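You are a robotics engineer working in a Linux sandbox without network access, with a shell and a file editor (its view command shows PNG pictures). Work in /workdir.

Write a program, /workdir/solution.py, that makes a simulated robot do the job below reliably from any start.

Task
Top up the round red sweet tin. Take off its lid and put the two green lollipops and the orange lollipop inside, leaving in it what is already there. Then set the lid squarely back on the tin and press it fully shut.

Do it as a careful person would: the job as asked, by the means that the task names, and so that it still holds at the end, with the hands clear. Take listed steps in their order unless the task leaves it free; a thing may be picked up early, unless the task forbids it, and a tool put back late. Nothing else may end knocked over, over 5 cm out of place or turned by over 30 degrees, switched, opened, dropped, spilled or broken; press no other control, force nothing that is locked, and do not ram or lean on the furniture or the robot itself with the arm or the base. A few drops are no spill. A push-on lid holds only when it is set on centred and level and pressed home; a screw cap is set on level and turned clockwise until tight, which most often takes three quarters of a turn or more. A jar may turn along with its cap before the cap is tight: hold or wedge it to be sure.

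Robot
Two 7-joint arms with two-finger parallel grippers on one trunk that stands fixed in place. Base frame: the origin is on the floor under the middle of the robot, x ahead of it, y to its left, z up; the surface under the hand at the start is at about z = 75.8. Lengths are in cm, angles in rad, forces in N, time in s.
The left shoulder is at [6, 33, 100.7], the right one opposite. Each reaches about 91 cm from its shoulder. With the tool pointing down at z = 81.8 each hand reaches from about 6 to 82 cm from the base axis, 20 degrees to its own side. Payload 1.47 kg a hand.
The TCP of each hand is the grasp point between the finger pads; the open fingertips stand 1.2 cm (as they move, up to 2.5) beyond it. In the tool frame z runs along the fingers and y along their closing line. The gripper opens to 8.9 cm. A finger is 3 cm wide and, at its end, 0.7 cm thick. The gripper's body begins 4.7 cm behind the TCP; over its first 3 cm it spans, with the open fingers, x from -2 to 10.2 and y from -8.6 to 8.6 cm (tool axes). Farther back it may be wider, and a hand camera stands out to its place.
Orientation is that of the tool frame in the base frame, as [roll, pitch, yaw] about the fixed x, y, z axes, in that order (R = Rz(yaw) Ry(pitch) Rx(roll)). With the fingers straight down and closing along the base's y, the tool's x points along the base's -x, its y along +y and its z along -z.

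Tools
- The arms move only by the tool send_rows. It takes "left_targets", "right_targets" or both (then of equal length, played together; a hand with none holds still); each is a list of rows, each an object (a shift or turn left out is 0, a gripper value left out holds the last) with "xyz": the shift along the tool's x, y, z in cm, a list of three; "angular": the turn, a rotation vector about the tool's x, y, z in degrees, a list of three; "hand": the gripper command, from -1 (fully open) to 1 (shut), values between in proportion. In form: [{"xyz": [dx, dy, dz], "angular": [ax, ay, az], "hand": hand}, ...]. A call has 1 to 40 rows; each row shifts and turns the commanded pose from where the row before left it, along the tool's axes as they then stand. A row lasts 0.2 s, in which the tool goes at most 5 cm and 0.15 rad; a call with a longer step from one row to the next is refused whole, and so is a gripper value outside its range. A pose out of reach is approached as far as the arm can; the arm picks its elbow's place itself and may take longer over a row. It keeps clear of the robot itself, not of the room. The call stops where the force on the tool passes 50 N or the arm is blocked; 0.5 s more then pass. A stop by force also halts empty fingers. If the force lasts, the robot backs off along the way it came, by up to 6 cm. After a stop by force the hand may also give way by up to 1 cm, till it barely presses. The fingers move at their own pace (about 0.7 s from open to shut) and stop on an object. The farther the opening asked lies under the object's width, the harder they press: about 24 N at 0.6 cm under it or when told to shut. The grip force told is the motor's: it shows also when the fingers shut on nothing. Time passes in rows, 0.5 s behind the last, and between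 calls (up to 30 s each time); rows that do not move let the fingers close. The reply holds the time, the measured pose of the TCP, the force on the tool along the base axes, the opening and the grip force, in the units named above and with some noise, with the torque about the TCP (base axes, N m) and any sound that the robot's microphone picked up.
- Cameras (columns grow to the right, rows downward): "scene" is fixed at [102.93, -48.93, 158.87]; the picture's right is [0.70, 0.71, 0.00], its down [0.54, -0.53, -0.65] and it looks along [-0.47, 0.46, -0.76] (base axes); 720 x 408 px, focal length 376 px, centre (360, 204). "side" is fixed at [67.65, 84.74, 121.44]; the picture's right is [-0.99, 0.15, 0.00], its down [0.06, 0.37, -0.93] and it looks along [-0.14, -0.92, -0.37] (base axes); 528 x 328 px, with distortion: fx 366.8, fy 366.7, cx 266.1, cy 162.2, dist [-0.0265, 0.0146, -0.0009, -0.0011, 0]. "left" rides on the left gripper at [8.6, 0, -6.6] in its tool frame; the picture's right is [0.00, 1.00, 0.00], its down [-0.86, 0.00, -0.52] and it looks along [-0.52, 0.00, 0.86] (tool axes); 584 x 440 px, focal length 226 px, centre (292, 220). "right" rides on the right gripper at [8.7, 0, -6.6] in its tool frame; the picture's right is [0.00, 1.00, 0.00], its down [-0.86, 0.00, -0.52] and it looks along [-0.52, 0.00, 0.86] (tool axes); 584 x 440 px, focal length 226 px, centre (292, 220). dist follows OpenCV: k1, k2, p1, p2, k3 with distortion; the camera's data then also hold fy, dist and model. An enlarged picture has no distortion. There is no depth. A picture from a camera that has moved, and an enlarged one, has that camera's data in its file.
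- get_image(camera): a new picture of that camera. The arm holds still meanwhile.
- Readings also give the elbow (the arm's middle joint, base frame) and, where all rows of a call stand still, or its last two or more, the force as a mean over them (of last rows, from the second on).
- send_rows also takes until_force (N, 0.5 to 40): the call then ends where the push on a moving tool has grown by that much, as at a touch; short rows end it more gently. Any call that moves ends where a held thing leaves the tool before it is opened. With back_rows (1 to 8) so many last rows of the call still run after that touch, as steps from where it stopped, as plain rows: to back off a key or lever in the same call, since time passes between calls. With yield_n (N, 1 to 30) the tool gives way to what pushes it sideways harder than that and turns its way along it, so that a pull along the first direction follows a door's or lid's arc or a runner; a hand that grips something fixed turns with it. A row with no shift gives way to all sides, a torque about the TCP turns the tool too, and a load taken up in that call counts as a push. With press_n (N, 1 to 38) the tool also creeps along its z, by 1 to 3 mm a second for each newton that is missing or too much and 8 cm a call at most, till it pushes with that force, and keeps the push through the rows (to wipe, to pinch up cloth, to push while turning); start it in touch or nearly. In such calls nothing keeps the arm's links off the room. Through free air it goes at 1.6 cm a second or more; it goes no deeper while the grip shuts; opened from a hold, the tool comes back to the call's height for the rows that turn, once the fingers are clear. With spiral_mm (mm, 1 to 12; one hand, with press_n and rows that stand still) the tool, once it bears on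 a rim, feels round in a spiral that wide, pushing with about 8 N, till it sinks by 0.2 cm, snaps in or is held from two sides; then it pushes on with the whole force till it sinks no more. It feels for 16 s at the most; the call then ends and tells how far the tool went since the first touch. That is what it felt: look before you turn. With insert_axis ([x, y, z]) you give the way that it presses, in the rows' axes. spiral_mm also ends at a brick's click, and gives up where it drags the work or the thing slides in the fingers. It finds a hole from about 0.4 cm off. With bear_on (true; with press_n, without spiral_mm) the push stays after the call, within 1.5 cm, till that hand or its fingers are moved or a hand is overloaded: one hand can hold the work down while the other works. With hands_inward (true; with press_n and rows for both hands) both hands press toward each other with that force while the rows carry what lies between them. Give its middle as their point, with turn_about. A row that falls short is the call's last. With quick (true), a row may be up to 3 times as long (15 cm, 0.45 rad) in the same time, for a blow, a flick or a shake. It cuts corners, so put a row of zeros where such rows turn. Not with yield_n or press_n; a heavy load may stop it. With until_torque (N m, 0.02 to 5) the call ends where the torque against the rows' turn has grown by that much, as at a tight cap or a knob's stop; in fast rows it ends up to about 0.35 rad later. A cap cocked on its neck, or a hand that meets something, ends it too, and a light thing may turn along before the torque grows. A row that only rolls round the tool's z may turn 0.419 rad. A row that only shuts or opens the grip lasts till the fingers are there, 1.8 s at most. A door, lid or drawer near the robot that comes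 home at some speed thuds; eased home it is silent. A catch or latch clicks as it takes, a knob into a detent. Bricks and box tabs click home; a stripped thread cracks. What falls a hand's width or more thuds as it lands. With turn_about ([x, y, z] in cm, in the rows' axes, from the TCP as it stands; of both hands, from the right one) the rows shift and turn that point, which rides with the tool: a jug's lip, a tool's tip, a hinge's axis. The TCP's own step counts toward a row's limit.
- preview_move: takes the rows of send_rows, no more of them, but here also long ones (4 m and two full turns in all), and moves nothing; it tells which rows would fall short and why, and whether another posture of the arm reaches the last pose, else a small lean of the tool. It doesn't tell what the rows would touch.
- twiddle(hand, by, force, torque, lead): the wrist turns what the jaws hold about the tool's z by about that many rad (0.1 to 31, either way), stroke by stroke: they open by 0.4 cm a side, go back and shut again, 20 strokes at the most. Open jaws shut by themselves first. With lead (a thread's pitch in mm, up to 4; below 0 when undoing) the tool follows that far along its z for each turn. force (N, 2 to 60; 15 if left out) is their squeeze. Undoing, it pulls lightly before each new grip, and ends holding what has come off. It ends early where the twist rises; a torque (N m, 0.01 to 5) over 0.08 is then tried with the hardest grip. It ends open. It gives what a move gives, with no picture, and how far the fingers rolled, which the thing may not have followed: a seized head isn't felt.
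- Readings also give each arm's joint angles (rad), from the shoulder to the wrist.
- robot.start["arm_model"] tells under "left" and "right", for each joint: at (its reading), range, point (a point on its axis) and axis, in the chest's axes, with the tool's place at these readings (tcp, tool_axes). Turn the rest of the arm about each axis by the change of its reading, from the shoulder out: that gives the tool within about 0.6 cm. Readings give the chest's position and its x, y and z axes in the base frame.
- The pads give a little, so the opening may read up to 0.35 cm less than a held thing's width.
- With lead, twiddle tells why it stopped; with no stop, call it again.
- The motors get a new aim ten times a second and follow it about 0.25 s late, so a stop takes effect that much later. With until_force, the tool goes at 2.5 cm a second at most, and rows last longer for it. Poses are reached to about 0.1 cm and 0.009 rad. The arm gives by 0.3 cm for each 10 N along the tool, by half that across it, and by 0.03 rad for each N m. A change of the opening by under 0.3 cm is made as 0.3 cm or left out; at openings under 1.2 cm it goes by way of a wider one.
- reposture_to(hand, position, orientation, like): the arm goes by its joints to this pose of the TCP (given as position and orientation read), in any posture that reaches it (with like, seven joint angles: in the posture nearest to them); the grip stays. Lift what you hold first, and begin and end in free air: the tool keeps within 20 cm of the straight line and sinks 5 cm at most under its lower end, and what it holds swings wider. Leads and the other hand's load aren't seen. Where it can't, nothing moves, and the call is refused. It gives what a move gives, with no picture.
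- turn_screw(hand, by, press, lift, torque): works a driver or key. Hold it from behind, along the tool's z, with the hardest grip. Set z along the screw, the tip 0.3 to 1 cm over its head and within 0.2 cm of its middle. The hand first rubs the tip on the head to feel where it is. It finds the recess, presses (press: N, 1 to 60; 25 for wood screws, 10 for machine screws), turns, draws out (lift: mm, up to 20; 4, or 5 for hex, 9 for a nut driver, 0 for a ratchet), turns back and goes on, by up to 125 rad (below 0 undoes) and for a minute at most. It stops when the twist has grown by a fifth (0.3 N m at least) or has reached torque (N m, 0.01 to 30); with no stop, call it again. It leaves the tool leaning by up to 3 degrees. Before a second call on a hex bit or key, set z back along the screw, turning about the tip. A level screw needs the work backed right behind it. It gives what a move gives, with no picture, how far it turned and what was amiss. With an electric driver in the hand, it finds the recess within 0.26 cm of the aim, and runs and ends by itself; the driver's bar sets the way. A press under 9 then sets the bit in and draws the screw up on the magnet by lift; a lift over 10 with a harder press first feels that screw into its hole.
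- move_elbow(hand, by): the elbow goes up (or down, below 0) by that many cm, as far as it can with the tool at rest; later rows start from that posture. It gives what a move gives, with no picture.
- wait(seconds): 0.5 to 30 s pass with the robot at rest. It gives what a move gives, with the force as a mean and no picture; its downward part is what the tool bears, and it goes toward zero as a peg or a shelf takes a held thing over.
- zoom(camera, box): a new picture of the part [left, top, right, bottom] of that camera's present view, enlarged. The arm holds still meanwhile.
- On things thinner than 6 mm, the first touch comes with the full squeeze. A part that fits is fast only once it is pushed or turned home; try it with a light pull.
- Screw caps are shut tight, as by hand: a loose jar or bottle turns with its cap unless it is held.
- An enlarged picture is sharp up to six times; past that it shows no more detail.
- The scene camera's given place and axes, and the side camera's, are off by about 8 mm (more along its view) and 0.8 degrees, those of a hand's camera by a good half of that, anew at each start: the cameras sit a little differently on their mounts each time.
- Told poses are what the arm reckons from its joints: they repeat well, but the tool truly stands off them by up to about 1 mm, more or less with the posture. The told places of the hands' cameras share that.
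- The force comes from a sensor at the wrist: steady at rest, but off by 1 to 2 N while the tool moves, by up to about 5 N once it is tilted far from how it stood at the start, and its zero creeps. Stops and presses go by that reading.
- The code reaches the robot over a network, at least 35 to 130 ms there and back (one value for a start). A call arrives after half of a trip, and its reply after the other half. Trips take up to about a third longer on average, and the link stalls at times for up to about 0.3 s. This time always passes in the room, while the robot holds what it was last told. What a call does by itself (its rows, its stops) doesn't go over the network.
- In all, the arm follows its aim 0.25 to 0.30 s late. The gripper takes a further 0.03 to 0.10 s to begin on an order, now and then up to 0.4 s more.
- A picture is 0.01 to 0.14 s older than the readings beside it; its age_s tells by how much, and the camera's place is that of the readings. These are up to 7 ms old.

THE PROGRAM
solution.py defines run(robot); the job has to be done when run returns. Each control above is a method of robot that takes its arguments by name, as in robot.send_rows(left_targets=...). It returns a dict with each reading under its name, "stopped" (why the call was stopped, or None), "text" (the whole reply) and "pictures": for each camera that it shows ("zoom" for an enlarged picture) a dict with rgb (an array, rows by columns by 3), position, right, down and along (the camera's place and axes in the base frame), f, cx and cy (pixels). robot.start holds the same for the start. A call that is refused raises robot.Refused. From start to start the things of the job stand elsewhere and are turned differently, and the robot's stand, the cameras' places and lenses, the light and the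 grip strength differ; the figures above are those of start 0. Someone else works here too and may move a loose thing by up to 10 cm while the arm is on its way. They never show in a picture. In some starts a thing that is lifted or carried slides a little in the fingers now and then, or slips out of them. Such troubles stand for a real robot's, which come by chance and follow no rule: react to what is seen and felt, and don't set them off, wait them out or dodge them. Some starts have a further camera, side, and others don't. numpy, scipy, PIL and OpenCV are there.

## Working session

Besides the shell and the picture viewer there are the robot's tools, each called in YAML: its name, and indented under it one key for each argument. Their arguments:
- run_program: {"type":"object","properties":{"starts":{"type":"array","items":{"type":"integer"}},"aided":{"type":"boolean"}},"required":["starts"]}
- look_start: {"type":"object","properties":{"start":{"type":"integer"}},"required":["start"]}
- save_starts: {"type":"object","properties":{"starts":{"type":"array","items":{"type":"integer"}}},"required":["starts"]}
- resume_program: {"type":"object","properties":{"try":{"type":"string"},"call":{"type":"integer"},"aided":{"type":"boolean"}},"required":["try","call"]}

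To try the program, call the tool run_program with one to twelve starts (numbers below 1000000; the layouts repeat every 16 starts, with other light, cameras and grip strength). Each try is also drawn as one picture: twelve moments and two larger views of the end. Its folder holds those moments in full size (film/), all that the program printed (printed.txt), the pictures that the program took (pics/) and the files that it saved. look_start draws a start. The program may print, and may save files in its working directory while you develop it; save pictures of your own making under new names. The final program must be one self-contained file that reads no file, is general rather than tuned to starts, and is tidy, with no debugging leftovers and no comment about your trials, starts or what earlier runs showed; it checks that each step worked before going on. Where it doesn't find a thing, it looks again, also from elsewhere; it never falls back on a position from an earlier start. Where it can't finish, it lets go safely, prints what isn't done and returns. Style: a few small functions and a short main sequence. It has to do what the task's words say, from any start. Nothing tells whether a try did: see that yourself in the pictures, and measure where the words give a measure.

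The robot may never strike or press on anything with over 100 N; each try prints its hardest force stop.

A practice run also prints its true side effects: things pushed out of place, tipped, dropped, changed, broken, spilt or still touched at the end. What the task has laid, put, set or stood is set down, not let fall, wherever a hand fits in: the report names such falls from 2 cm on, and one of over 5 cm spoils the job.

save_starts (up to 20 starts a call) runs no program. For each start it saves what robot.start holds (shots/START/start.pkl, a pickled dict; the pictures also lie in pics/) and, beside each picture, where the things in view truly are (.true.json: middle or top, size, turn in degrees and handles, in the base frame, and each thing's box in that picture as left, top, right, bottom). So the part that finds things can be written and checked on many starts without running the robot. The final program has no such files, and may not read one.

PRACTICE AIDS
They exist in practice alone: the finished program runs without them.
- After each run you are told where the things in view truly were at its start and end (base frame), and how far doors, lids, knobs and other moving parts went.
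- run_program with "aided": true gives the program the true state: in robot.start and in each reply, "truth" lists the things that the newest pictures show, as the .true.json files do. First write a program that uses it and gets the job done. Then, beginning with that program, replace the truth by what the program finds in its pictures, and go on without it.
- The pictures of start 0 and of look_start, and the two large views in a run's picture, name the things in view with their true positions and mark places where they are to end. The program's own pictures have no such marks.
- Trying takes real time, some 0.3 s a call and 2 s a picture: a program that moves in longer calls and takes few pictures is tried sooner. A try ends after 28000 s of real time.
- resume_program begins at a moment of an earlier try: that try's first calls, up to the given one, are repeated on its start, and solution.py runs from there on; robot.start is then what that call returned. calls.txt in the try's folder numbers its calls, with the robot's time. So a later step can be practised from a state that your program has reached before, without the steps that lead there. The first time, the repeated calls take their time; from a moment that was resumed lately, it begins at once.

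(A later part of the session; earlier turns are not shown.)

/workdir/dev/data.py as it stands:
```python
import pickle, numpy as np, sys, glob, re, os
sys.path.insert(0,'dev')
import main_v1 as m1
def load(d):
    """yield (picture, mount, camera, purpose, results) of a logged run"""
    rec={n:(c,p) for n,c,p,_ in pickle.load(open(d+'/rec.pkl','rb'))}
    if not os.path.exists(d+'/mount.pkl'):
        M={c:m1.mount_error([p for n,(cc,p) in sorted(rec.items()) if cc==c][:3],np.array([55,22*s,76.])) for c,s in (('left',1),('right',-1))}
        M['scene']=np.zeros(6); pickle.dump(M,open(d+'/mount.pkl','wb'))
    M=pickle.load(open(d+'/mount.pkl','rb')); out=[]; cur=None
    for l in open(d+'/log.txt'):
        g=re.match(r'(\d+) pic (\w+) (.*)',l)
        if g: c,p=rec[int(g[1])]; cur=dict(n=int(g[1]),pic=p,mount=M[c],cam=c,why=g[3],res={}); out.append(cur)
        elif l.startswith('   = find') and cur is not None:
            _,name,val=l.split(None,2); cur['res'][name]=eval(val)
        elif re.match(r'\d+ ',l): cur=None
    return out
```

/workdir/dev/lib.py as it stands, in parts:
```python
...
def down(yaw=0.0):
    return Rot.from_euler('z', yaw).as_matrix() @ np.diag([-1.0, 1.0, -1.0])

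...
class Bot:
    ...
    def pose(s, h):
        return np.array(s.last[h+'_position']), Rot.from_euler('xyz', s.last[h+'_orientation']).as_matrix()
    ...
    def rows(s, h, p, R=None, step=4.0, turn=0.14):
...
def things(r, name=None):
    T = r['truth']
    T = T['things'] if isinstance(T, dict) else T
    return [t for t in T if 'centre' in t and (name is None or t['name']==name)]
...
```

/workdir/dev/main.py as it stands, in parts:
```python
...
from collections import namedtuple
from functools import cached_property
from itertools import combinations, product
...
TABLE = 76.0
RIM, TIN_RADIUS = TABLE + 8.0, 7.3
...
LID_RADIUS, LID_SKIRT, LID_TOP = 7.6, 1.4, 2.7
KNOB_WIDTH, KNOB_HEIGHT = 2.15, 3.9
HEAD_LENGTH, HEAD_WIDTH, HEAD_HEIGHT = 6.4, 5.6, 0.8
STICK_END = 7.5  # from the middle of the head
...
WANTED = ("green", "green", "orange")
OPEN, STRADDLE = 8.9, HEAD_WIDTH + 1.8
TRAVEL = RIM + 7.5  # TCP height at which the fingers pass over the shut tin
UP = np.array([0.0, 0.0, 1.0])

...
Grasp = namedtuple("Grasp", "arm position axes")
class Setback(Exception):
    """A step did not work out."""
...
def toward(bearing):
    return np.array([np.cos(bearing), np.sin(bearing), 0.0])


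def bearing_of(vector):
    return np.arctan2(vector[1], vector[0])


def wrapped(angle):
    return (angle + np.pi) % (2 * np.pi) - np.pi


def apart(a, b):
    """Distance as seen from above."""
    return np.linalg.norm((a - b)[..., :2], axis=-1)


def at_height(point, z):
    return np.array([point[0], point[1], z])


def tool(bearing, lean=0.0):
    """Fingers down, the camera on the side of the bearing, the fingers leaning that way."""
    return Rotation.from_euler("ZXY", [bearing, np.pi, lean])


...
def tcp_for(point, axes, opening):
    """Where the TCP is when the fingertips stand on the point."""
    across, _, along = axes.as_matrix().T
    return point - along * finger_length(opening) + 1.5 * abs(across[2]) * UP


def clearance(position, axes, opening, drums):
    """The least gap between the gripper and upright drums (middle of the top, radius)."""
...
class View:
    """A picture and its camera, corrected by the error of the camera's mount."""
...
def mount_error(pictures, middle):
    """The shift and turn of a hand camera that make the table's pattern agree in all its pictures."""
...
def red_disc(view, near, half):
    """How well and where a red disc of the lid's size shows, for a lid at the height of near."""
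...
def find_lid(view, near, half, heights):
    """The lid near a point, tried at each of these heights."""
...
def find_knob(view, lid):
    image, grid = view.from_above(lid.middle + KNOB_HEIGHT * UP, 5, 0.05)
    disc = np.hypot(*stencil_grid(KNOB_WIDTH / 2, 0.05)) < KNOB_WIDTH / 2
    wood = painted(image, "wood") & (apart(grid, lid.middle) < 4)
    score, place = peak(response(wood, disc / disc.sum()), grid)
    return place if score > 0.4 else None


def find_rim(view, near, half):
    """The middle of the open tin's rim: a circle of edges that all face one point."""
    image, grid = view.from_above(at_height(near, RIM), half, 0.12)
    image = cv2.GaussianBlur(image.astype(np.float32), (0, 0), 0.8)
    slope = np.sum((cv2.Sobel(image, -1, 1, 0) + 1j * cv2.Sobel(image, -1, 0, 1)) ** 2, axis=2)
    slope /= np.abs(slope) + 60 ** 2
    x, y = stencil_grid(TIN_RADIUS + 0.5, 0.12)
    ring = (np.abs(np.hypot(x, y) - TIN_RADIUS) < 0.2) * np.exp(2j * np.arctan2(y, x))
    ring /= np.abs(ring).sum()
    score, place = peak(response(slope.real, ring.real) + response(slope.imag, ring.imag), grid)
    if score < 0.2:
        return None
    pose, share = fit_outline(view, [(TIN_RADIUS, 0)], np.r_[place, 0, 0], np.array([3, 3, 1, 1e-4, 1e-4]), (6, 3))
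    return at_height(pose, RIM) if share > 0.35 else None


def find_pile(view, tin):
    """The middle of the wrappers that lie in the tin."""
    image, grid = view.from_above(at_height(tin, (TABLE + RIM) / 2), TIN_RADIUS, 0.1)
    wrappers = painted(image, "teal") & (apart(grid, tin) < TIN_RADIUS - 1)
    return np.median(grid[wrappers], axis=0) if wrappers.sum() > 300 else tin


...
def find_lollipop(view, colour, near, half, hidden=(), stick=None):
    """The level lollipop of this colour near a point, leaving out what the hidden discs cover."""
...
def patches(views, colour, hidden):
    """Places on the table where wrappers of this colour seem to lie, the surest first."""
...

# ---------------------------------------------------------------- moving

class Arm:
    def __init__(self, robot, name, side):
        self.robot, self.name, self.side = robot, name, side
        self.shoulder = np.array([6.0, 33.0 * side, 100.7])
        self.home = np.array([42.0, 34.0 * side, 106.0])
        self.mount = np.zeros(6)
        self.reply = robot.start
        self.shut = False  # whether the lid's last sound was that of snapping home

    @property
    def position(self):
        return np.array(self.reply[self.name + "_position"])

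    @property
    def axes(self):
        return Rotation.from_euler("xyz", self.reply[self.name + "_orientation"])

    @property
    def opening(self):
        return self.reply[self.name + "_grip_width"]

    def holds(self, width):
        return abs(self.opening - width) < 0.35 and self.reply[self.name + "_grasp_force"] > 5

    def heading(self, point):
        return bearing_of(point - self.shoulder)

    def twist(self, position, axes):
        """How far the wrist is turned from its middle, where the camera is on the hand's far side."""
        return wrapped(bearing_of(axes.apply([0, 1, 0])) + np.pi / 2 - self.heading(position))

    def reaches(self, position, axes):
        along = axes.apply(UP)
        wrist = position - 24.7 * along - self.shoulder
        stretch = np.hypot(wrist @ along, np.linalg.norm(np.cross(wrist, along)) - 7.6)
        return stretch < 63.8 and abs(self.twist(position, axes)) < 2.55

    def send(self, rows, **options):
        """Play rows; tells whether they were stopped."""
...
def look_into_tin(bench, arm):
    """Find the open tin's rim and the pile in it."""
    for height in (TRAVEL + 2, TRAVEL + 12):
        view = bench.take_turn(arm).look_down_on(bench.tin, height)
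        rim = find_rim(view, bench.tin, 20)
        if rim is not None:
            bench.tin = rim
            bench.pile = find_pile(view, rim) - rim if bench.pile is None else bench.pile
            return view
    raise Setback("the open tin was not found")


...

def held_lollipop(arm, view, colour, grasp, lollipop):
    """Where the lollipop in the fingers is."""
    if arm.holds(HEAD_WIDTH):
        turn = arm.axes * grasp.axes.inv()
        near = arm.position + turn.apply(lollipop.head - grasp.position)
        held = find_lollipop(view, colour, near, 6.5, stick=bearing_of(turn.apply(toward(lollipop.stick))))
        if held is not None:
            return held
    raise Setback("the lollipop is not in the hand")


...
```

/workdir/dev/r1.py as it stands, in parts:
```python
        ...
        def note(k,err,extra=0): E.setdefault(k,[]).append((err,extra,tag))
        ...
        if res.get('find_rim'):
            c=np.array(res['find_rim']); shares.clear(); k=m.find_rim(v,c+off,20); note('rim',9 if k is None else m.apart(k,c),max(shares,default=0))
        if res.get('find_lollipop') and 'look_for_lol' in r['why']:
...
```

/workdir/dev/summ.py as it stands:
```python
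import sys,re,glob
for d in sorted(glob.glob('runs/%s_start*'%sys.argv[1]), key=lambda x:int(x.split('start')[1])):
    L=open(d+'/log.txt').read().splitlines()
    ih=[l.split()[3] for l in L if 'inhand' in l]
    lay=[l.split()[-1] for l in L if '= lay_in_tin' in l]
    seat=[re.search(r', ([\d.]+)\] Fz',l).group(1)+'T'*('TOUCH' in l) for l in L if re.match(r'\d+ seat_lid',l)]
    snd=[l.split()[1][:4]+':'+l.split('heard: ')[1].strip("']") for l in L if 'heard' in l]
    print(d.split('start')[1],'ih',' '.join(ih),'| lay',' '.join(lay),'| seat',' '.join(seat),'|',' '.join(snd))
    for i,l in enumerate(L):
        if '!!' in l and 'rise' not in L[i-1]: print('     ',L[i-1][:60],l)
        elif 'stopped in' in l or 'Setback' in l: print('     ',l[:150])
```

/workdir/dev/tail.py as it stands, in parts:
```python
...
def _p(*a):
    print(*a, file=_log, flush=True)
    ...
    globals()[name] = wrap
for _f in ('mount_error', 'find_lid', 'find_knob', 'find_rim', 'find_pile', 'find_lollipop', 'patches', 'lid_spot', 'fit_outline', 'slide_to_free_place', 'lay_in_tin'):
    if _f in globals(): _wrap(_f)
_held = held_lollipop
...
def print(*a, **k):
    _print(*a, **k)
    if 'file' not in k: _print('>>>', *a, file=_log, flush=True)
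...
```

View /workdir/dev/o.png

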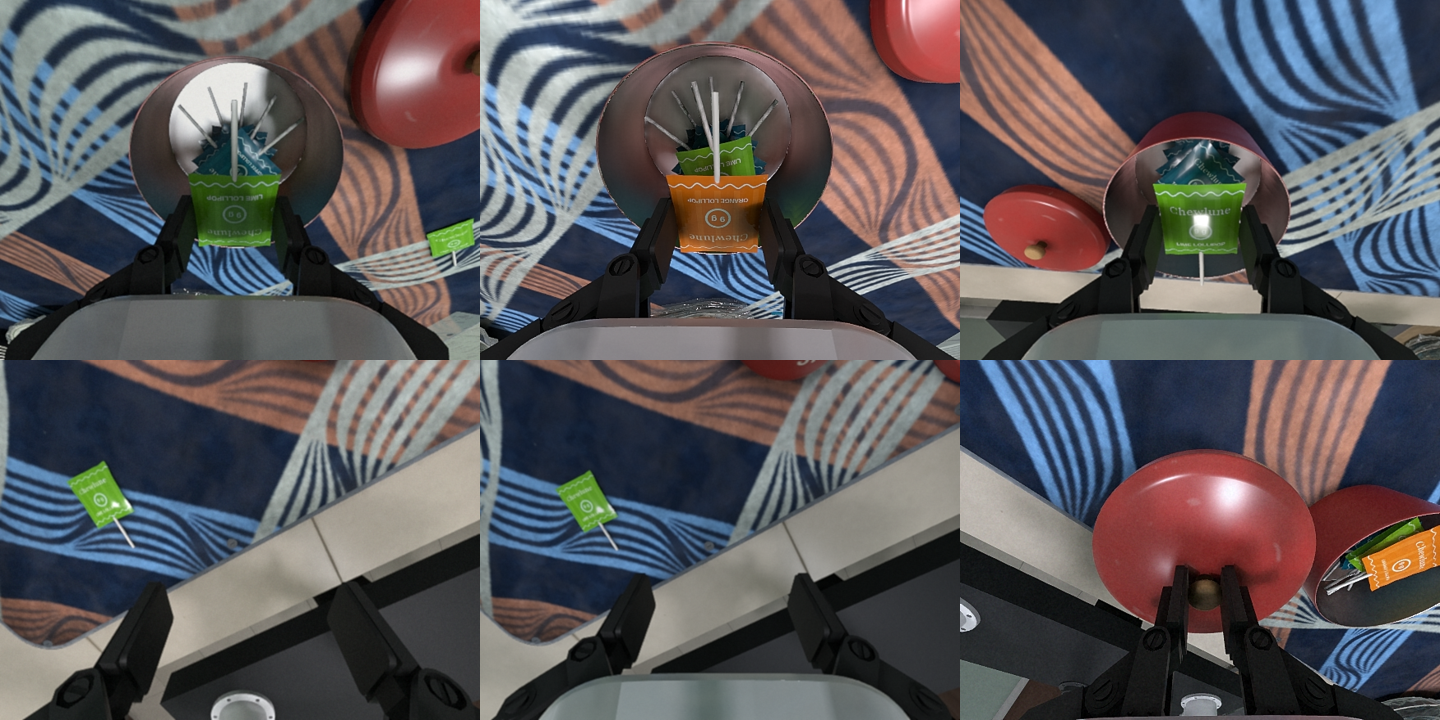

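```bash
cd /workdir; python3 - <<'EOF'
s=open('dev/main.py').read()
head=s[:s.index('# ---------------------------------------------------------------- moving')]
def rep(a,b):
    global head
    assert head.count(a)==1,(head.count(a),a)
    head=head.replace(a,b)
rep('from functools import','from contextlib import suppress\nfrom functools import')
rep('''TRAVEL = RIM + 7.5  # TCP height at which the fingers pass over the shut tin
''','''SEAT = RIM - LID_SKIRT  # height of the shut lid's lower edge
LID_HANG = 5.3  # from the TCP down to the lower edge of the held lid
HOVER, TRAVEL = RIM + 4.5, RIM + 7.5  # TCP heights at which the fingers pass over the open and the shut tin
''')
rep('''def find_rim(view, near, half):''','''def find_rim(view, near, half, least_share):''')
rep('''if share > 0.35 else None''','''if share > least_share else None''')
body='''# ---------------------------------------------------------------- moving

class Arm:
    def __init__(self, robot, name, side):
        self.robot, self.name, self.side = robot, name, side
        self.shoulder = np.array([6.0, 33.0 * side, 100.7])
        self.home = np.array([42.0, 34.0 * side, 106.0])
        self.mount = np.zeros(6)
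        self.reply = robot.start
        self.snapped = False  # whether the lid's last sound was that of snapping home

    @property
    def position(self):
        return np.array(self.reply[self.name + "_position"])

    @property
    def axes(self):
        return Rotation.from_euler("xyz", self.reply[self.name + "_orientation"])

    @property
    def opening(self):
        return self.reply[self.name + "_grip_width"]

    @property
    def load(self):
        return -self.reply[self.name + "_contact_force"][2]

    def holds(self, width):
        return abs(self.opening - width) < 0.35 and self.reply[self.name + "_grasp_force"] > 5

    def heading(self, point):
        return bearing_of(point - self.shoulder)

    def twist(self, position, axes):
        """How far the wrist is turned from its middle, where the camera is on the hand's far side."""
        return wrapped(bearing_of(axes.apply([0, 1, 0])) + np.pi / 2 - self.heading(position))

    def reaches(self, position, axes):
        along = axes.apply(UP)
        wrist = position - 24.7 * along - self.shoulder
        stretch = np.hypot(wrist @ along, np.linalg.norm(np.cross(wrist, along)) - 7.6)
        return stretch < 63.8 and abs(self.twist(position, axes)) < 2.55

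    def send(self, rows, **options):
        """Play rows; tells whether they were stopped."""
        for first in range(0, len(rows), 40):
            self.reply = self.robot.send_rows(**{self.name + "_targets": rows[first:first + 40]}, **options)
            for line in self.reply["text"].splitlines():
                if line.startswith("heard") and ("snap" in line or "pop" in line):
                    self.snapped = line.rfind("snap") > line.rfind("pop")
            if self.reply["stopped"]:
                return True
        return False

    def move(self, position, axes=None, step=3.5, **options):
        """Head straight for a pose, turning the wrist the way that keeps it off its stop."""
        ends = []
        for place, turn in ((self.position, self.axes), (position, self.axes if axes is None else axes)):
            bearing = self.heading(place) + self.twist(place, turn)
            ends.append(np.r_[place, bearing, (tool(bearing).inv() * turn).as_rotvec()])
        way = ends[1] - ends[0]
        count = int(max(np.linalg.norm(way[:3]) / step, (abs(way[3]) + np.linalg.norm(way[4:])) / 0.13)) + 1
        turns = [tool(pose[3]) * Rotation.from_rotvec(pose[4:]) for pose in np.linspace(*ends, count + 1)]
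        return self.send([{"xyz": a.inv().apply(way[:3] / count).tolist(),
                           "angular": (a.inv() * b).as_rotvec(degrees=True).tolist()}
                          for a, b in zip(turns, turns[1:])], **options)

    def go(self, position, axes=None, step=3.5):
        """A move that has to arrive."""
        if self.move(position, axes, step) or np.linalg.norm(self.position - position) > 1.5:
            raise Setback(self.reply["stopped"] or f"the {self.name} hand fell short")

    def rise(self, height=TRAVEL):
        for _ in range(3):
            if self.position[2] < height - 0.5:
                self.move(at_height(self.position, height), step=2.0)

    def travel(self, position, axes):
        self.rise()
        self.go(position, axes)

    def lower(self, position, axes, early=1.0, late=1.0):
        """Sink to a touch that is expected at this pose; tells how far above it the touch came, or None."""
        touched = self.move(position + early * UP, axes, step=0.5, until_force=3)
        touched = touched or self.move(position - late * UP, axes, step=0.15, until_force=3)
        return self.position[2] - position[2] if touched else None

    def pressing(self, force):
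        """The options that make a call press straight down."""
        return {"press_n": force, "insert_axis": self.axes.inv().apply(-UP).tolist()}

    def grip(self, opening):
        self.send([{"hand": 1 - 2 * min(opening, OPEN) / OPEN}])

    def look(self):
        return View(self.robot.get_image(camera=self.name)["pictures"][self.name], self.mount)

    def look_down_on(self, point, height=TRAVEL + 1):
        """A picture from above the point, or from as near to that as the arm gets."""
        heading = self.heading(point)
        for back, lean in product(range(6, 80, 2), (0.25, 0.5)):
            place, axes = at_height(point, height) - back * toward(heading), tool(heading, lean)
            if self.reaches(place, axes):
                self.travel(place, axes)
                break
        return self.look()

    def sweep(self):
        """Pictures of this arm's half of the table, from three sides."""
        pictures = []
        for x, y, z, twist, lean in ((46, 22, 100, -1.3, 0), (64, 24, 105, 0, 0.25), (54, 20, 100, 1.3, 0)):
            place = np.array([x, y * self.side, z])
            self.travel(place, tool(self.heading(place) + twist, lean))
            pictures.append(self.look().picture)
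        self.park()
        return pictures

    def unfold(self):
        """Park in the plain elbow-up posture, in which the joints are far from their ends."""
        self.rise(self.home[2] - 4)
        with suppress(self.robot.Refused):
            self.reply = self.robot.reposture_to(hand=self.name, position=self.home.tolist(),
                                                 orientation=tool(0).as_euler("xyz").tolist(),
                                                 like=[0, 0, 0, 1.6, 0, 1.6, 0])

    def park(self):
        if apart(self.position, self.home) > 1:
            self.travel(self.home, tool(0))

    def let_go(self):
        """Set down what is held where the hand is, open the fingers and rise."""
        if self.opening > 0.2 and self.holds(self.opening):
            self.move(at_height(self.position, TABLE), step=0.25, until_force=3)
        if self.position[2] < TRAVEL + 1:
            self.grip(self.opening + 1.2)
            self.rise()


class Bench:
    """The two arms and what is known of the things."""

    def __init__(self, robot):
        self.robot = robot
        self.arms = (Arm(robot, "right", -1), Arm(robot, "left", 1))
        self.views = []
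        self.tin = self.lid = self.pile = None
        self.sought = []  # where the lollipop now being fetched was last seen
        self.grasps = []  # where the fingers have gone down for a lollipop
        self.fallen_in = []  # colours of lollipops that left the fingers over the tin

    def take_turn(self, arm):
        for other in self.arms:
            if other is not arm:
                other.park()
        return arm

    def nearest_arm(self, point):
        return self.take_turn(min(self.arms, key=lambda arm: apart(point, arm.shoulder) + arm.side))

    def survey(self):
        """Look the table over with both hands and the fixed camera, and calibrate the hand cameras."""
        views = []
        for arm in self.arms:
            pictures = self.take_turn(arm).sweep()
            if not arm.mount.any():
                arm.mount = mount_error(pictures, np.array([55, 22 * arm.side, TABLE]))
            views += [View(picture, arm.mount) for picture in pictures]
        self.views = views + [View(self.robot.get_image(camera="scene")["pictures"]["scene"])]

    def hidden(self):
        """The tin's mouth and the knob, whose colours are not those of a loose lollipop."""
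        return [(self.tin, TIN_RADIUS + 0.5), (self.lid.middle + KNOB_HEIGHT * UP, 2.0)]

    def drums(self):
        return [(self.tin, TIN_RADIUS), (self.lid.middle + LID_TOP * UP, LID_RADIUS),
                (self.lid.middle + (KNOB_HEIGHT + 0.5) * UP, KNOB_WIDTH / 2)]

    def lid_is_on_tin(self):
        return apart(self.lid.middle, self.tin) < TIN_RADIUS + LID_RADIUS - 1 and self.lid.middle[2] > TABLE + 1.5


# ---------------------------------------------------------------- the lid

def lid_places(bench):
    """Where to look for the lid: its last known place, then wherever a new survey shows a red disc."""
    if bench.lid is not None:
        yield bench.lid.middle
    bench.survey()
    hits = [red_disc(view, np.array([55, 0, z]), 50) for view in bench.views for z in (TABLE, SEAT)]
    for _, place in sorted(hits, key=lambda hit: -hit[0])[:4]:
        yield place


def look_for_lid(bench, arm=None):
    """Find the lid and give the place of its knob."""
    for place in lid_places(bench):
        looker = bench.take_turn(arm) if arm else bench.nearest_arm(place)
        for _ in range(3):
            view = looker.look_down_on(place, TRAVEL + 3)
            lid = find_lid(view, place, 22, (TABLE, TABLE + 3, SEAT))
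            if lid is None:
                break
            knob = find_knob(view, lid)
            if knob is not None and apart(lid.middle, place) < 3:
                bench.lid = lid
                return knob
            place = lid.middle
    raise Setback("the lid was not found")


def look_into_tin(bench, arm):
    """Find the open tin's rim and the pile in it."""
    for height in (TRAVEL + 2, TRAVEL + 12, TRAVEL + 2):
        view = bench.take_turn(arm).look_down_on(bench.tin, height)
        rim = find_rim(view, bench.tin, 20, 0.5)
        if rim is not None:
            centred, bench.tin = apart(rim, bench.tin) < 2, rim
            if centred:
                bench.pile = find_pile(view, rim) - rim if bench.pile is None else bench.pile
                return view
    raise Setback("the open tin was not found")


def lid_axes(arm, *places):
    """The most upright way to hold the lid in which the arm reaches all these places."""
    for lean in (0, 0.15, 0.3):
        axes = tool(arm.heading(places[0]), lean)
        if all(arm.reaches(at_height(place, TRAVEL), axes) for place in places):
            return axes
    return None


def lid_spot(bench, arm):
    """A free place beside the tin, off the ways that the lollipops will take."""
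    heads = [head for colour in set(WANTED) for head in patches(bench.views, colour, bench.hidden())]
    ways = np.vstack([np.linspace(head, bench.tin, 20) for head in heads] + [bench.tin])
    taken = np.array(heads + [bench.lid.middle])
    spots = [at_height(bench.tin, TABLE) + distance * toward(side * turn)
             for distance, side, turn in product((19, 22, 25), (-1, 1), np.radians(np.arange(60, 121, 10)))]
    spots = [spot for spot in spots
             if abs(spot[0] - bench.tin[0]) < 11.5 and lid_axes(arm, bench.lid.middle, spot) is not None]
    if not spots:
        raise Setback("no place for the lid is within reach")
    return max(spots, key=lambda spot: min(apart(taken, spot).min(), 17) + 0.5 * min(apart(ways, spot).min(), 14)
               - 0.05 * (apart(spot, bench.tin) + apart(spot, arm.shoulder)))


def lift_lid(bench, arm, knob, goal):
    """Take the lid by its knob and raise it over the height of the tin's rim."""
    axes = lid_axes(arm, knob, goal)
    if axes is None:
        raise Setback("the lid is out of reach")
    stand = tcp_for(knob - (KNOB_HEIGHT - LID_TOP) * UP, axes, 4.5)
    bench.take_turn(arm).travel(at_height(stand, TRAVEL), axes)
    arm.grip(4.5)
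    unloaded = arm.load
    still = find_lid(arm.look(), knob, 16, [bench.lid.middle[2]])
    if still is None or apart(still.middle, bench.lid.middle) > 1:
        raise Setback("the lid is no longer where it was seen")
    if arm.lower(stand, axes, late=2.0) is None:
        raise Setback("the fingers did not meet the lid")
    arm.go(at_height(stand, arm.position[2] + 0.3), axes)
    arm.grip(0)
    if not arm.holds(KNOB_WIDTH):
        raise Setback("the knob was missed")
    arm.go(arm.position + 2.5 * UP, step=0.4)
    if arm.load - unloaded > 3.5:
        raise Setback("the tin came up with the lid")
    arm.go(at_height(arm.position, RIM + 2 + LID_HANG), step=1.5)


def hold_lid_over(bench, arm, place, tolerance):
    """Bring the held lid level over a place, going by the hand camera."""
    for _ in range(6):
        lid = find_lid(arm.look(), arm.position, 12, [arm.position[2] - LID_HANG]) if arm.holds(KNOB_WIDTH) else None
        if lid is None:
            raise Setback("the lid is not in the hand")
        bench.lid = lid
        tilt = lid.tilt * (np.linalg.norm(lid.tilt) > 0.3 * tolerance)
        if apart(lid.middle, place) < tolerance and not tilt.any():
            return
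        level = Rotation.from_rotvec(-tilt)
        arm.go(at_height(place, RIM + 2) + level.apply(arm.position - lid.middle), level * arm.axes, step=2.5)


def set_lid_down(bench, arm, spot):
    hold_lid_over(bench, arm, spot, 0.4)
    arm.lower(arm.position - (bench.lid.middle[2] - TABLE) * UP, arm.axes)
    arm.let_go()


def move_lid_aside(bench, knob):
    arm = bench.nearest_arm(knob)
    spot = lid_spot(bench, arm)
    lift_lid(bench, arm, knob, spot)
    set_lid_down(bench, arm, spot)
    look_for_lid(bench)
    if bench.lid_is_on_tin():
        raise Setback("the lid is still on the tin")


def open_tin(bench):
    knob = look_for_lid(bench)
    if bench.tin is None or abs(bench.lid.middle[2] - SEAT) < 0.7:
        bench.tin = at_height(bench.lid.middle, RIM)
    if bench.lid_is_on_tin():
        move_lid_aside(bench, knob)
    look_into_tin(bench, bench.nearest_arm(bench.tin))


def seat_lid(bench, arm):
    """Sink the held lid over the rim, to just short of its seat; tells whether it went."""
    for _ in range(3):
        hold_lid_over(bench, arm, bench.tin, 0.1)
        start, seat = arm.position, arm.position[2] - bench.lid.middle[2] + SEAT
        arm.move(at_height(start, seat + 0.45), step=0.15, until_force=3)
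        if arm.position[2] < seat + 0.75 and arm.holds(KNOB_WIDTH):
            return True
        arm.go(start, step=1.0)
    return False


def press_lid_home(arm):
    """Let go of the knob and press beside it, harder each time, until the lid has snapped home."""
    arm.grip(KNOB_WIDTH + 1.2)
    for force in (15, 22, 30, 38):
        arm.send([{}] * 6, **arm.pressing(force))
        if arm.snapped and force > 15:
            break
    arm.grip(KNOB_WIDTH + 2.4)


def close_tin(bench):
    open_tin(bench)
    arm = bench.nearest_arm(bench.tin)
    knob = look_for_lid(bench, arm)
    lift_lid(bench, arm, knob, bench.tin)
    arm.snapped = False
    if not seat_lid(bench, arm):
        set_lid_down(bench, arm, knob)
        raise Setback("the lid did not slip over the rim")
    press_lid_home(arm)
    look_for_lid(bench, arm)
    if not arm.snapped or abs(bench.lid.middle[2] - SEAT) > 0.7:
        raise Setback("the lid did not snap home")


# ---------------------------------------------------------------- the lollipops

def look_for_lollipop(bench, colour):
    """A loose lollipop of this colour: near its last known place, else where a survey shows one."""
    for anew in (False, True):
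        if anew:
            bench.survey()
        for place in bench.sought + patches(bench.views, colour, bench.hidden()):
            for _ in range(3):
                arm = bench.nearest_arm(place)
                arm.grip(OPEN)
                lollipop = find_lollipop(arm.look_down_on(place), colour, place, 16, bench.hidden())
                if lollipop is None:
                    break
                if apart(lollipop.head, place) < 3:
                    bench.sought = [lollipop.head]
                    return lollipop
                place = lollipop.head
        bench.sought = []
    return None


def plan_drop(bench, arm, axes, position, lollipop):
    """The cost and pose over the tin that lay a lollipop, held as given, on the pile and clear of the wall."""
    away, plans = bearing_of(-bench.pile), []
    for turn in np.radians(np.arange(-90, 91, 15)):
        spin = Rotation.from_rotvec((away + turn - lollipop.stick) * UP)
        head = bench.tin - 1.8 * toward(away + turn) - 0.5 * abs(np.sin(turn)) * toward(away)
        place = at_height(head, RIM + 1.5) + spin.apply(position - lollipop.head)
        if arm.reaches(place, spin * axes):
            plans.append((turn ** 2, place, spin * axes))
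    return min(plans, key=lambda plan: plan[0], default=None)


def plan_grasp(bench, lollipop):
    """The best grasp across the head that is in reach, clears the tin and the lid and can end in the tin."""
    plans = []
    for arm, flip, lean in product(bench.arms, (0, np.pi), (0, 0.17, -0.17, 0.35)):
        axes = tool(lollipop.stick + flip, lean)
        position = tcp_for(lollipop.head - HEAD_HEIGHT / 2 * UP, axes, HEAD_WIDTH)
        if not (arm.reaches(position, axes) and arm.reaches(at_height(position, HOVER), axes)):
            continue
        gap = clearance(position, axes, STRADDLE, bench.drums())
        drop = plan_drop(bench, arm, axes, position, lollipop)
        if gap > 0.6 and drop is not None:
            outward = max(0, axes.apply([1, 0, 0])[1] * np.sign(position[1] - bench.tin[1]))
            cost = drop[0] + 2 * abs(lean) + 0.3 * (max(0, 2 - gap) + outward) + 0.03 * apart(position, arm.shoulder)
            plans.append((cost, Grasp(arm, position, axes)))
    return min(plans, key=lambda plan: plan[0], default=(0, None))[1]


def plan_slide(bench, arm, lollipop):
    """The fingertips' pose on the head, and the shortest free shift after which it can be gripped."""
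    heading = arm.heading(lollipop.head)
    body = lollipop.head + np.outer(np.linspace(-1, STICK_END - 2, 4), toward(lollipop.stick))
    for distance, turn in product((4, 7, 10, 14), np.radians([180, 150, 210, 120, 240, 90, 270, 45, 315, 0])):
        shift = distance * toward(heading + turn)
        if any(apart(body + share * shift, middle).min() < min(radius + 3.5, apart(body, middle).min() - 0.2)
               for share in (0.5, 1) for middle, radius in bench.drums()):
            continue
        if any(plan_grasp(bench, lollipop._replace(head=lollipop.head + share * shift)) is None for share in (0.7, 1)):
            continue
        for lean, twist in product((0, 0.35, 0.6, 0.85), (0, 1, -1, 2, -2)):
            axes = tool(heading + twist, lean)
            corner = 1.5 * np.cos(lean) * toward(heading + twist) * (lean > 0)
            stand = tcp_for(lollipop.head + HEAD_HEIGHT / 2 * UP + corner, axes, 0)
            if all(arm.reaches(place, axes) and clearance(place, axes, 0, bench.drums()) > 0.5
                   for place in (stand, stand + shift, at_height(stand, HOVER))):
                return stand, axes, shift
    raise Setback("a lollipop lies where it cannot be gripped")


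def slide_to_free_place(bench, lollipop):
    """Draw a lollipop that cannot be gripped where it lies to a better place, under the shut fingertips."""
    arm = bench.nearest_arm(lollipop.head)
    stand, axes, shift = plan_slide(bench, arm, lollipop)
    arm.grip(0)
    arm.travel(at_height(stand, HOVER), axes)
    short = arm.lower(stand, axes, late=0.3)
    if short is not None and short < 4:
        arm.send([{}] * 4, **arm.pressing(4))
        arm.move(arm.position + shift, step=0.5, **arm.pressing(4))
        bench.sought = [lollipop.head + shift]
    arm.rise()


def pick_up(bench, colour, lollipop, grasp):
    arm = bench.take_turn(grasp.arm)
    arm.travel(at_height(grasp.position, HOVER), grasp.axes)
    arm.grip(STRADDLE)
    bench.grasps.append(lollipop.head)
    still = find_lollipop(arm.look(), colour, lollipop.head, 8, bench.hidden())
    if still is None or apart(still.head, lollipop.head) > 0.6 or abs(np.sin(still.stick - lollipop.stick)) > 0.2:
        raise Setback("the lollipop is no longer where it was seen")
    short = arm.lower(tcp_for(at_height(lollipop.head, TABLE), grasp.axes, STRADDLE), grasp.axes, early=1.3)
    if short is None or short > 0.55:
        raise Setback("the fingers did not get down beside the lollipop")
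    arm.go(grasp.position + (short + 0.08) * UP, grasp.axes)
    arm.grip(0)
    if not arm.holds(HEAD_WIDTH):
        raise Setback("the lollipop was missed")
    arm.go(at_height(arm.position, RIM + 1.5 + grasp.position[2] - lollipop.head[2]), step=1.5)


def held_lollipop(view, colour, lollipop, grasp):
    """Where the lollipop in the fingers is."""
    arm = grasp.arm
    turn = arm.axes * grasp.axes.inv()
    near = arm.position + turn.apply(lollipop.head - grasp.position)
    held = find_lollipop(view, colour, near, 6.5, stick=bearing_of(turn.apply(toward(lollipop.stick))))
    if held is None or not arm.holds(HEAD_WIDTH):
        raise Setback("the lollipop is not in the hand")
    return held


def hold_over_tin(bench, colour, lollipop, grasp):
    """Bring the held lollipop over its place on the pile, going by the hand camera."""
    arm = grasp.arm
    for _ in range(5):
        view = arm.look()
        held = held_lollipop(view, colour, lollipop, grasp)
        plan = plan_drop(bench, arm, arm.axes, arm.position, held)
        if plan is None:
            raise Setback("the tin is out of reach")
        _, place, axes = plan
        if apart(place, arm.position) < 0.4 and (axes * arm.axes.inv()).magnitude() < 0.3:
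            break
        arm.go(place, axes, step=2.5)
    return held


def lay_in_tin(bench, colour, lollipop, grasp):
    """Set the held lollipop down on the pile and give the place of its head."""
    arm = grasp.arm
    for _ in range(3):
        held = hold_over_tin(bench, colour, lollipop, grasp)
        start = arm.position
        short = arm.lower(start - (held.head[2] - HEAD_HEIGHT / 2 - RIM) * UP, arm.axes, early=0.5, late=RIM - TABLE - 1.5)
        if short is not None and short < -HEAD_HEIGHT and arm.holds(HEAD_WIDTH):
            arm.grip(HEAD_WIDTH + 1)
            return at_height(held.head, RIM + short + HEAD_HEIGHT / 2)
        axes = arm.axes
        look_into_tin(bench, arm)
        arm.go(at_height(start, HOVER), axes)
    raise Setback("the lollipop did not get down onto the pile")


def lies_in_tin(bench, arm, colour, head):
    """Whether a lollipop of this colour shows in the tin, at about that place."""
    view = look_into_tin(bench, arm)
    return apart(head, bench.tin) < 4.5 and find_lollipop(view, colour, at_height(bench.tin, head[2]), TIN_RADIUS) is not None


def put_in(bench, colour):
    lollipop = look_for_lollipop(bench, colour)
    if lollipop is None:
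        if colour in bench.fallen_in and lies_in_tin(bench, bench.nearest_arm(bench.tin), colour, bench.tin - 2.5 * UP):
            return bench.fallen_in.remove(colour)
        move_lid_aside(bench, look_for_lid(bench))
        raise Setback(f"no loose {colour} lollipop was found")
    if plan_grasp(bench, lollipop) is None or sum(apart(place, lollipop.head) < 0.5 for place in bench.grasps) > 1:
        slide_to_free_place(bench, lollipop)
        lollipop = look_for_lollipop(bench, colour)
    grasp = lollipop and plan_grasp(bench, lollipop)
    if not grasp:
        raise Setback("the lollipop did not slide to where it can be gripped")
    pick_up(bench, colour, lollipop, grasp)
    try:
        head = lay_in_tin(bench, colour, lollipop, grasp)
    except Setback:
        bench.fallen_in += [colour] * int(apart(grasp.arm.position, bench.tin) < 2 * TIN_RADIUS)
        raise
    if not lies_in_tin(bench, grasp.arm, colour, head):
        bench.fallen_in.append(colour)
        raise Setback("the lollipop is not seen in the tin")
    bench.sought = []


# ---------------------------------------------------------------- the job

def attempt(bench, step, *arguments):
    """Try a step a few times, letting go safely after each setback; tells whether it worked."""
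    for count in range(7):
        try:
            step(bench, *arguments)
            return True
        except (Setback, bench.robot.Refused) as setback:
            print("Setback:", setback)
        for arm in bench.arms:
            with suppress(bench.robot.Refused):
                arm.let_go()
                if count % 3 == 2:
                    arm.unfold()
    return False


def run(robot):
    bench = Bench(robot)
    for arm in bench.arms:
        arm.unfold()
    if attempt(bench, open_tin):
        undone = [f"one {colour} lollipop is not in the tin" for colour in WANTED if not attempt(bench, put_in, colour)]
        undone += [] if attempt(bench, close_tin) else ["the lid is not pressed shut"]
    else:
        undone = ["the tin is not opened and nothing is put in"]
    for arm in bench.arms:
        with suppress(Setback, robot.Refused):
            arm.park()
    print("Not done: " + "; ".join(undone) if undone else "Done: the lollipops are in and the lid is shut.")
'''
open('dev/main.py','w').write(head+body)
t=open('dev/tail.py').read()
t=t.replace('''def held_lollipop(arm, view, colour, grasp, lollipop):
    h = _held(arm, view, colour, grasp, lollipop)''','''def held_lollipop(view, colour, lollipop, grasp):
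    h = _held(view, colour, lollipop, grasp); arm = grasp.arm''').replace("'slide_to_free_place', ","'plan_slide', ").replace("'fit_outline', ","")
open('dev/tail.py','w').write(t)
t=open('dev/summ.py').read().replace("lay=[l.split()[-1] for","lay=[l.split()[-1].strip(']') for").replace("elif 'stopped in' in l or 'Setback' in l: print('     ',l[:150])","elif 'stopped in' in l or ('Setback' in l and 'stopped in' not in l) or 'inject' in l: print('     ',l.replace('; the commanded pose is now the measured one','')[:130])").replace("and 'rise' not in L[i-1]","and 'rise' not in L[i-1]").replace("'stopped in' in l or (","('stopped in' in l and 'Setback' not in l) or (")
open('dev/summ.py','w').write(t)
t=open('dev/r1.py').read().replace("k=m.find_rim(v,c+off,20); note('rim',","k=m.find_rim(v,c+off,20,0.1); note('rim '+r['why'][-5:],")
open('dev/r1.py','w').write(t)
EOF
cat dev/main.py dev/tail.py > solution.py; python3 -c "import solution"; rm -f log.txt; python3 dev/r1.py '01[235]' hard | grep rim
```

```text
rim o_tin 166 err [0.01 0.03 0.06 0.07] share [0.59 0.6  0.7 ] [('013_start36', 61), ('015_start47', 39)]
rim ut_in 105 err [ 0.02  0.08 13.4  14.33] share [0.21 0.48 0.71] [('012_start29', 106), ('015_start43', 56)]
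```

```bash
cd /workdir; python3 - <<'EOF'
s=open('dev/main.py').read()
def rep(a,b):
    global s
    assert s.count(a)==1,(s.count(a),a)
    s=s.replace(a,b)
rep('def find_rim(view, near, half, least_share):','def find_rim(view, near, half):')
rep('share > least_share','share > 0.45')
rep('find_rim(view, bench.tin, 20, 0.5)','find_rim(view, bench.tin, 20)')
rep('''        view = arm.look()
        held = held_lollipop(view, colour, lollipop, grasp)
''','''        held = held_lollipop(colour, lollipop, grasp)
''')
rep('def held_lollipop(view, colour, lollipop, grasp):','def held_lollipop(colour, lollipop, grasp):')
rep('held = find_lollipop(view, colour, near, 6.5,','held = find_lollipop(arm.look(), colour, near, 6.5,')
open('dev/main.py','w').write(s)
t=open('dev/tail.py').read().replace('(view, colour, lollipop, grasp)','(colour, lollipop, grasp)').replace("def run(robot):\n","def run(robot):\n    import os; _p('cwd', os.getcwd(), sorted(robot.start))\n")
open('dev/tail.py','w').write(t)
t=open('dev/r1.py').read().replace("c+off,20,0.1)","c+off,20)"); open('dev/r1.py','w').write(t)
EOF
cat dev/main.py dev/tail.py > solution.py; python3 -c "import solution"; rm -f log.txt
```

```text
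(no output)
```

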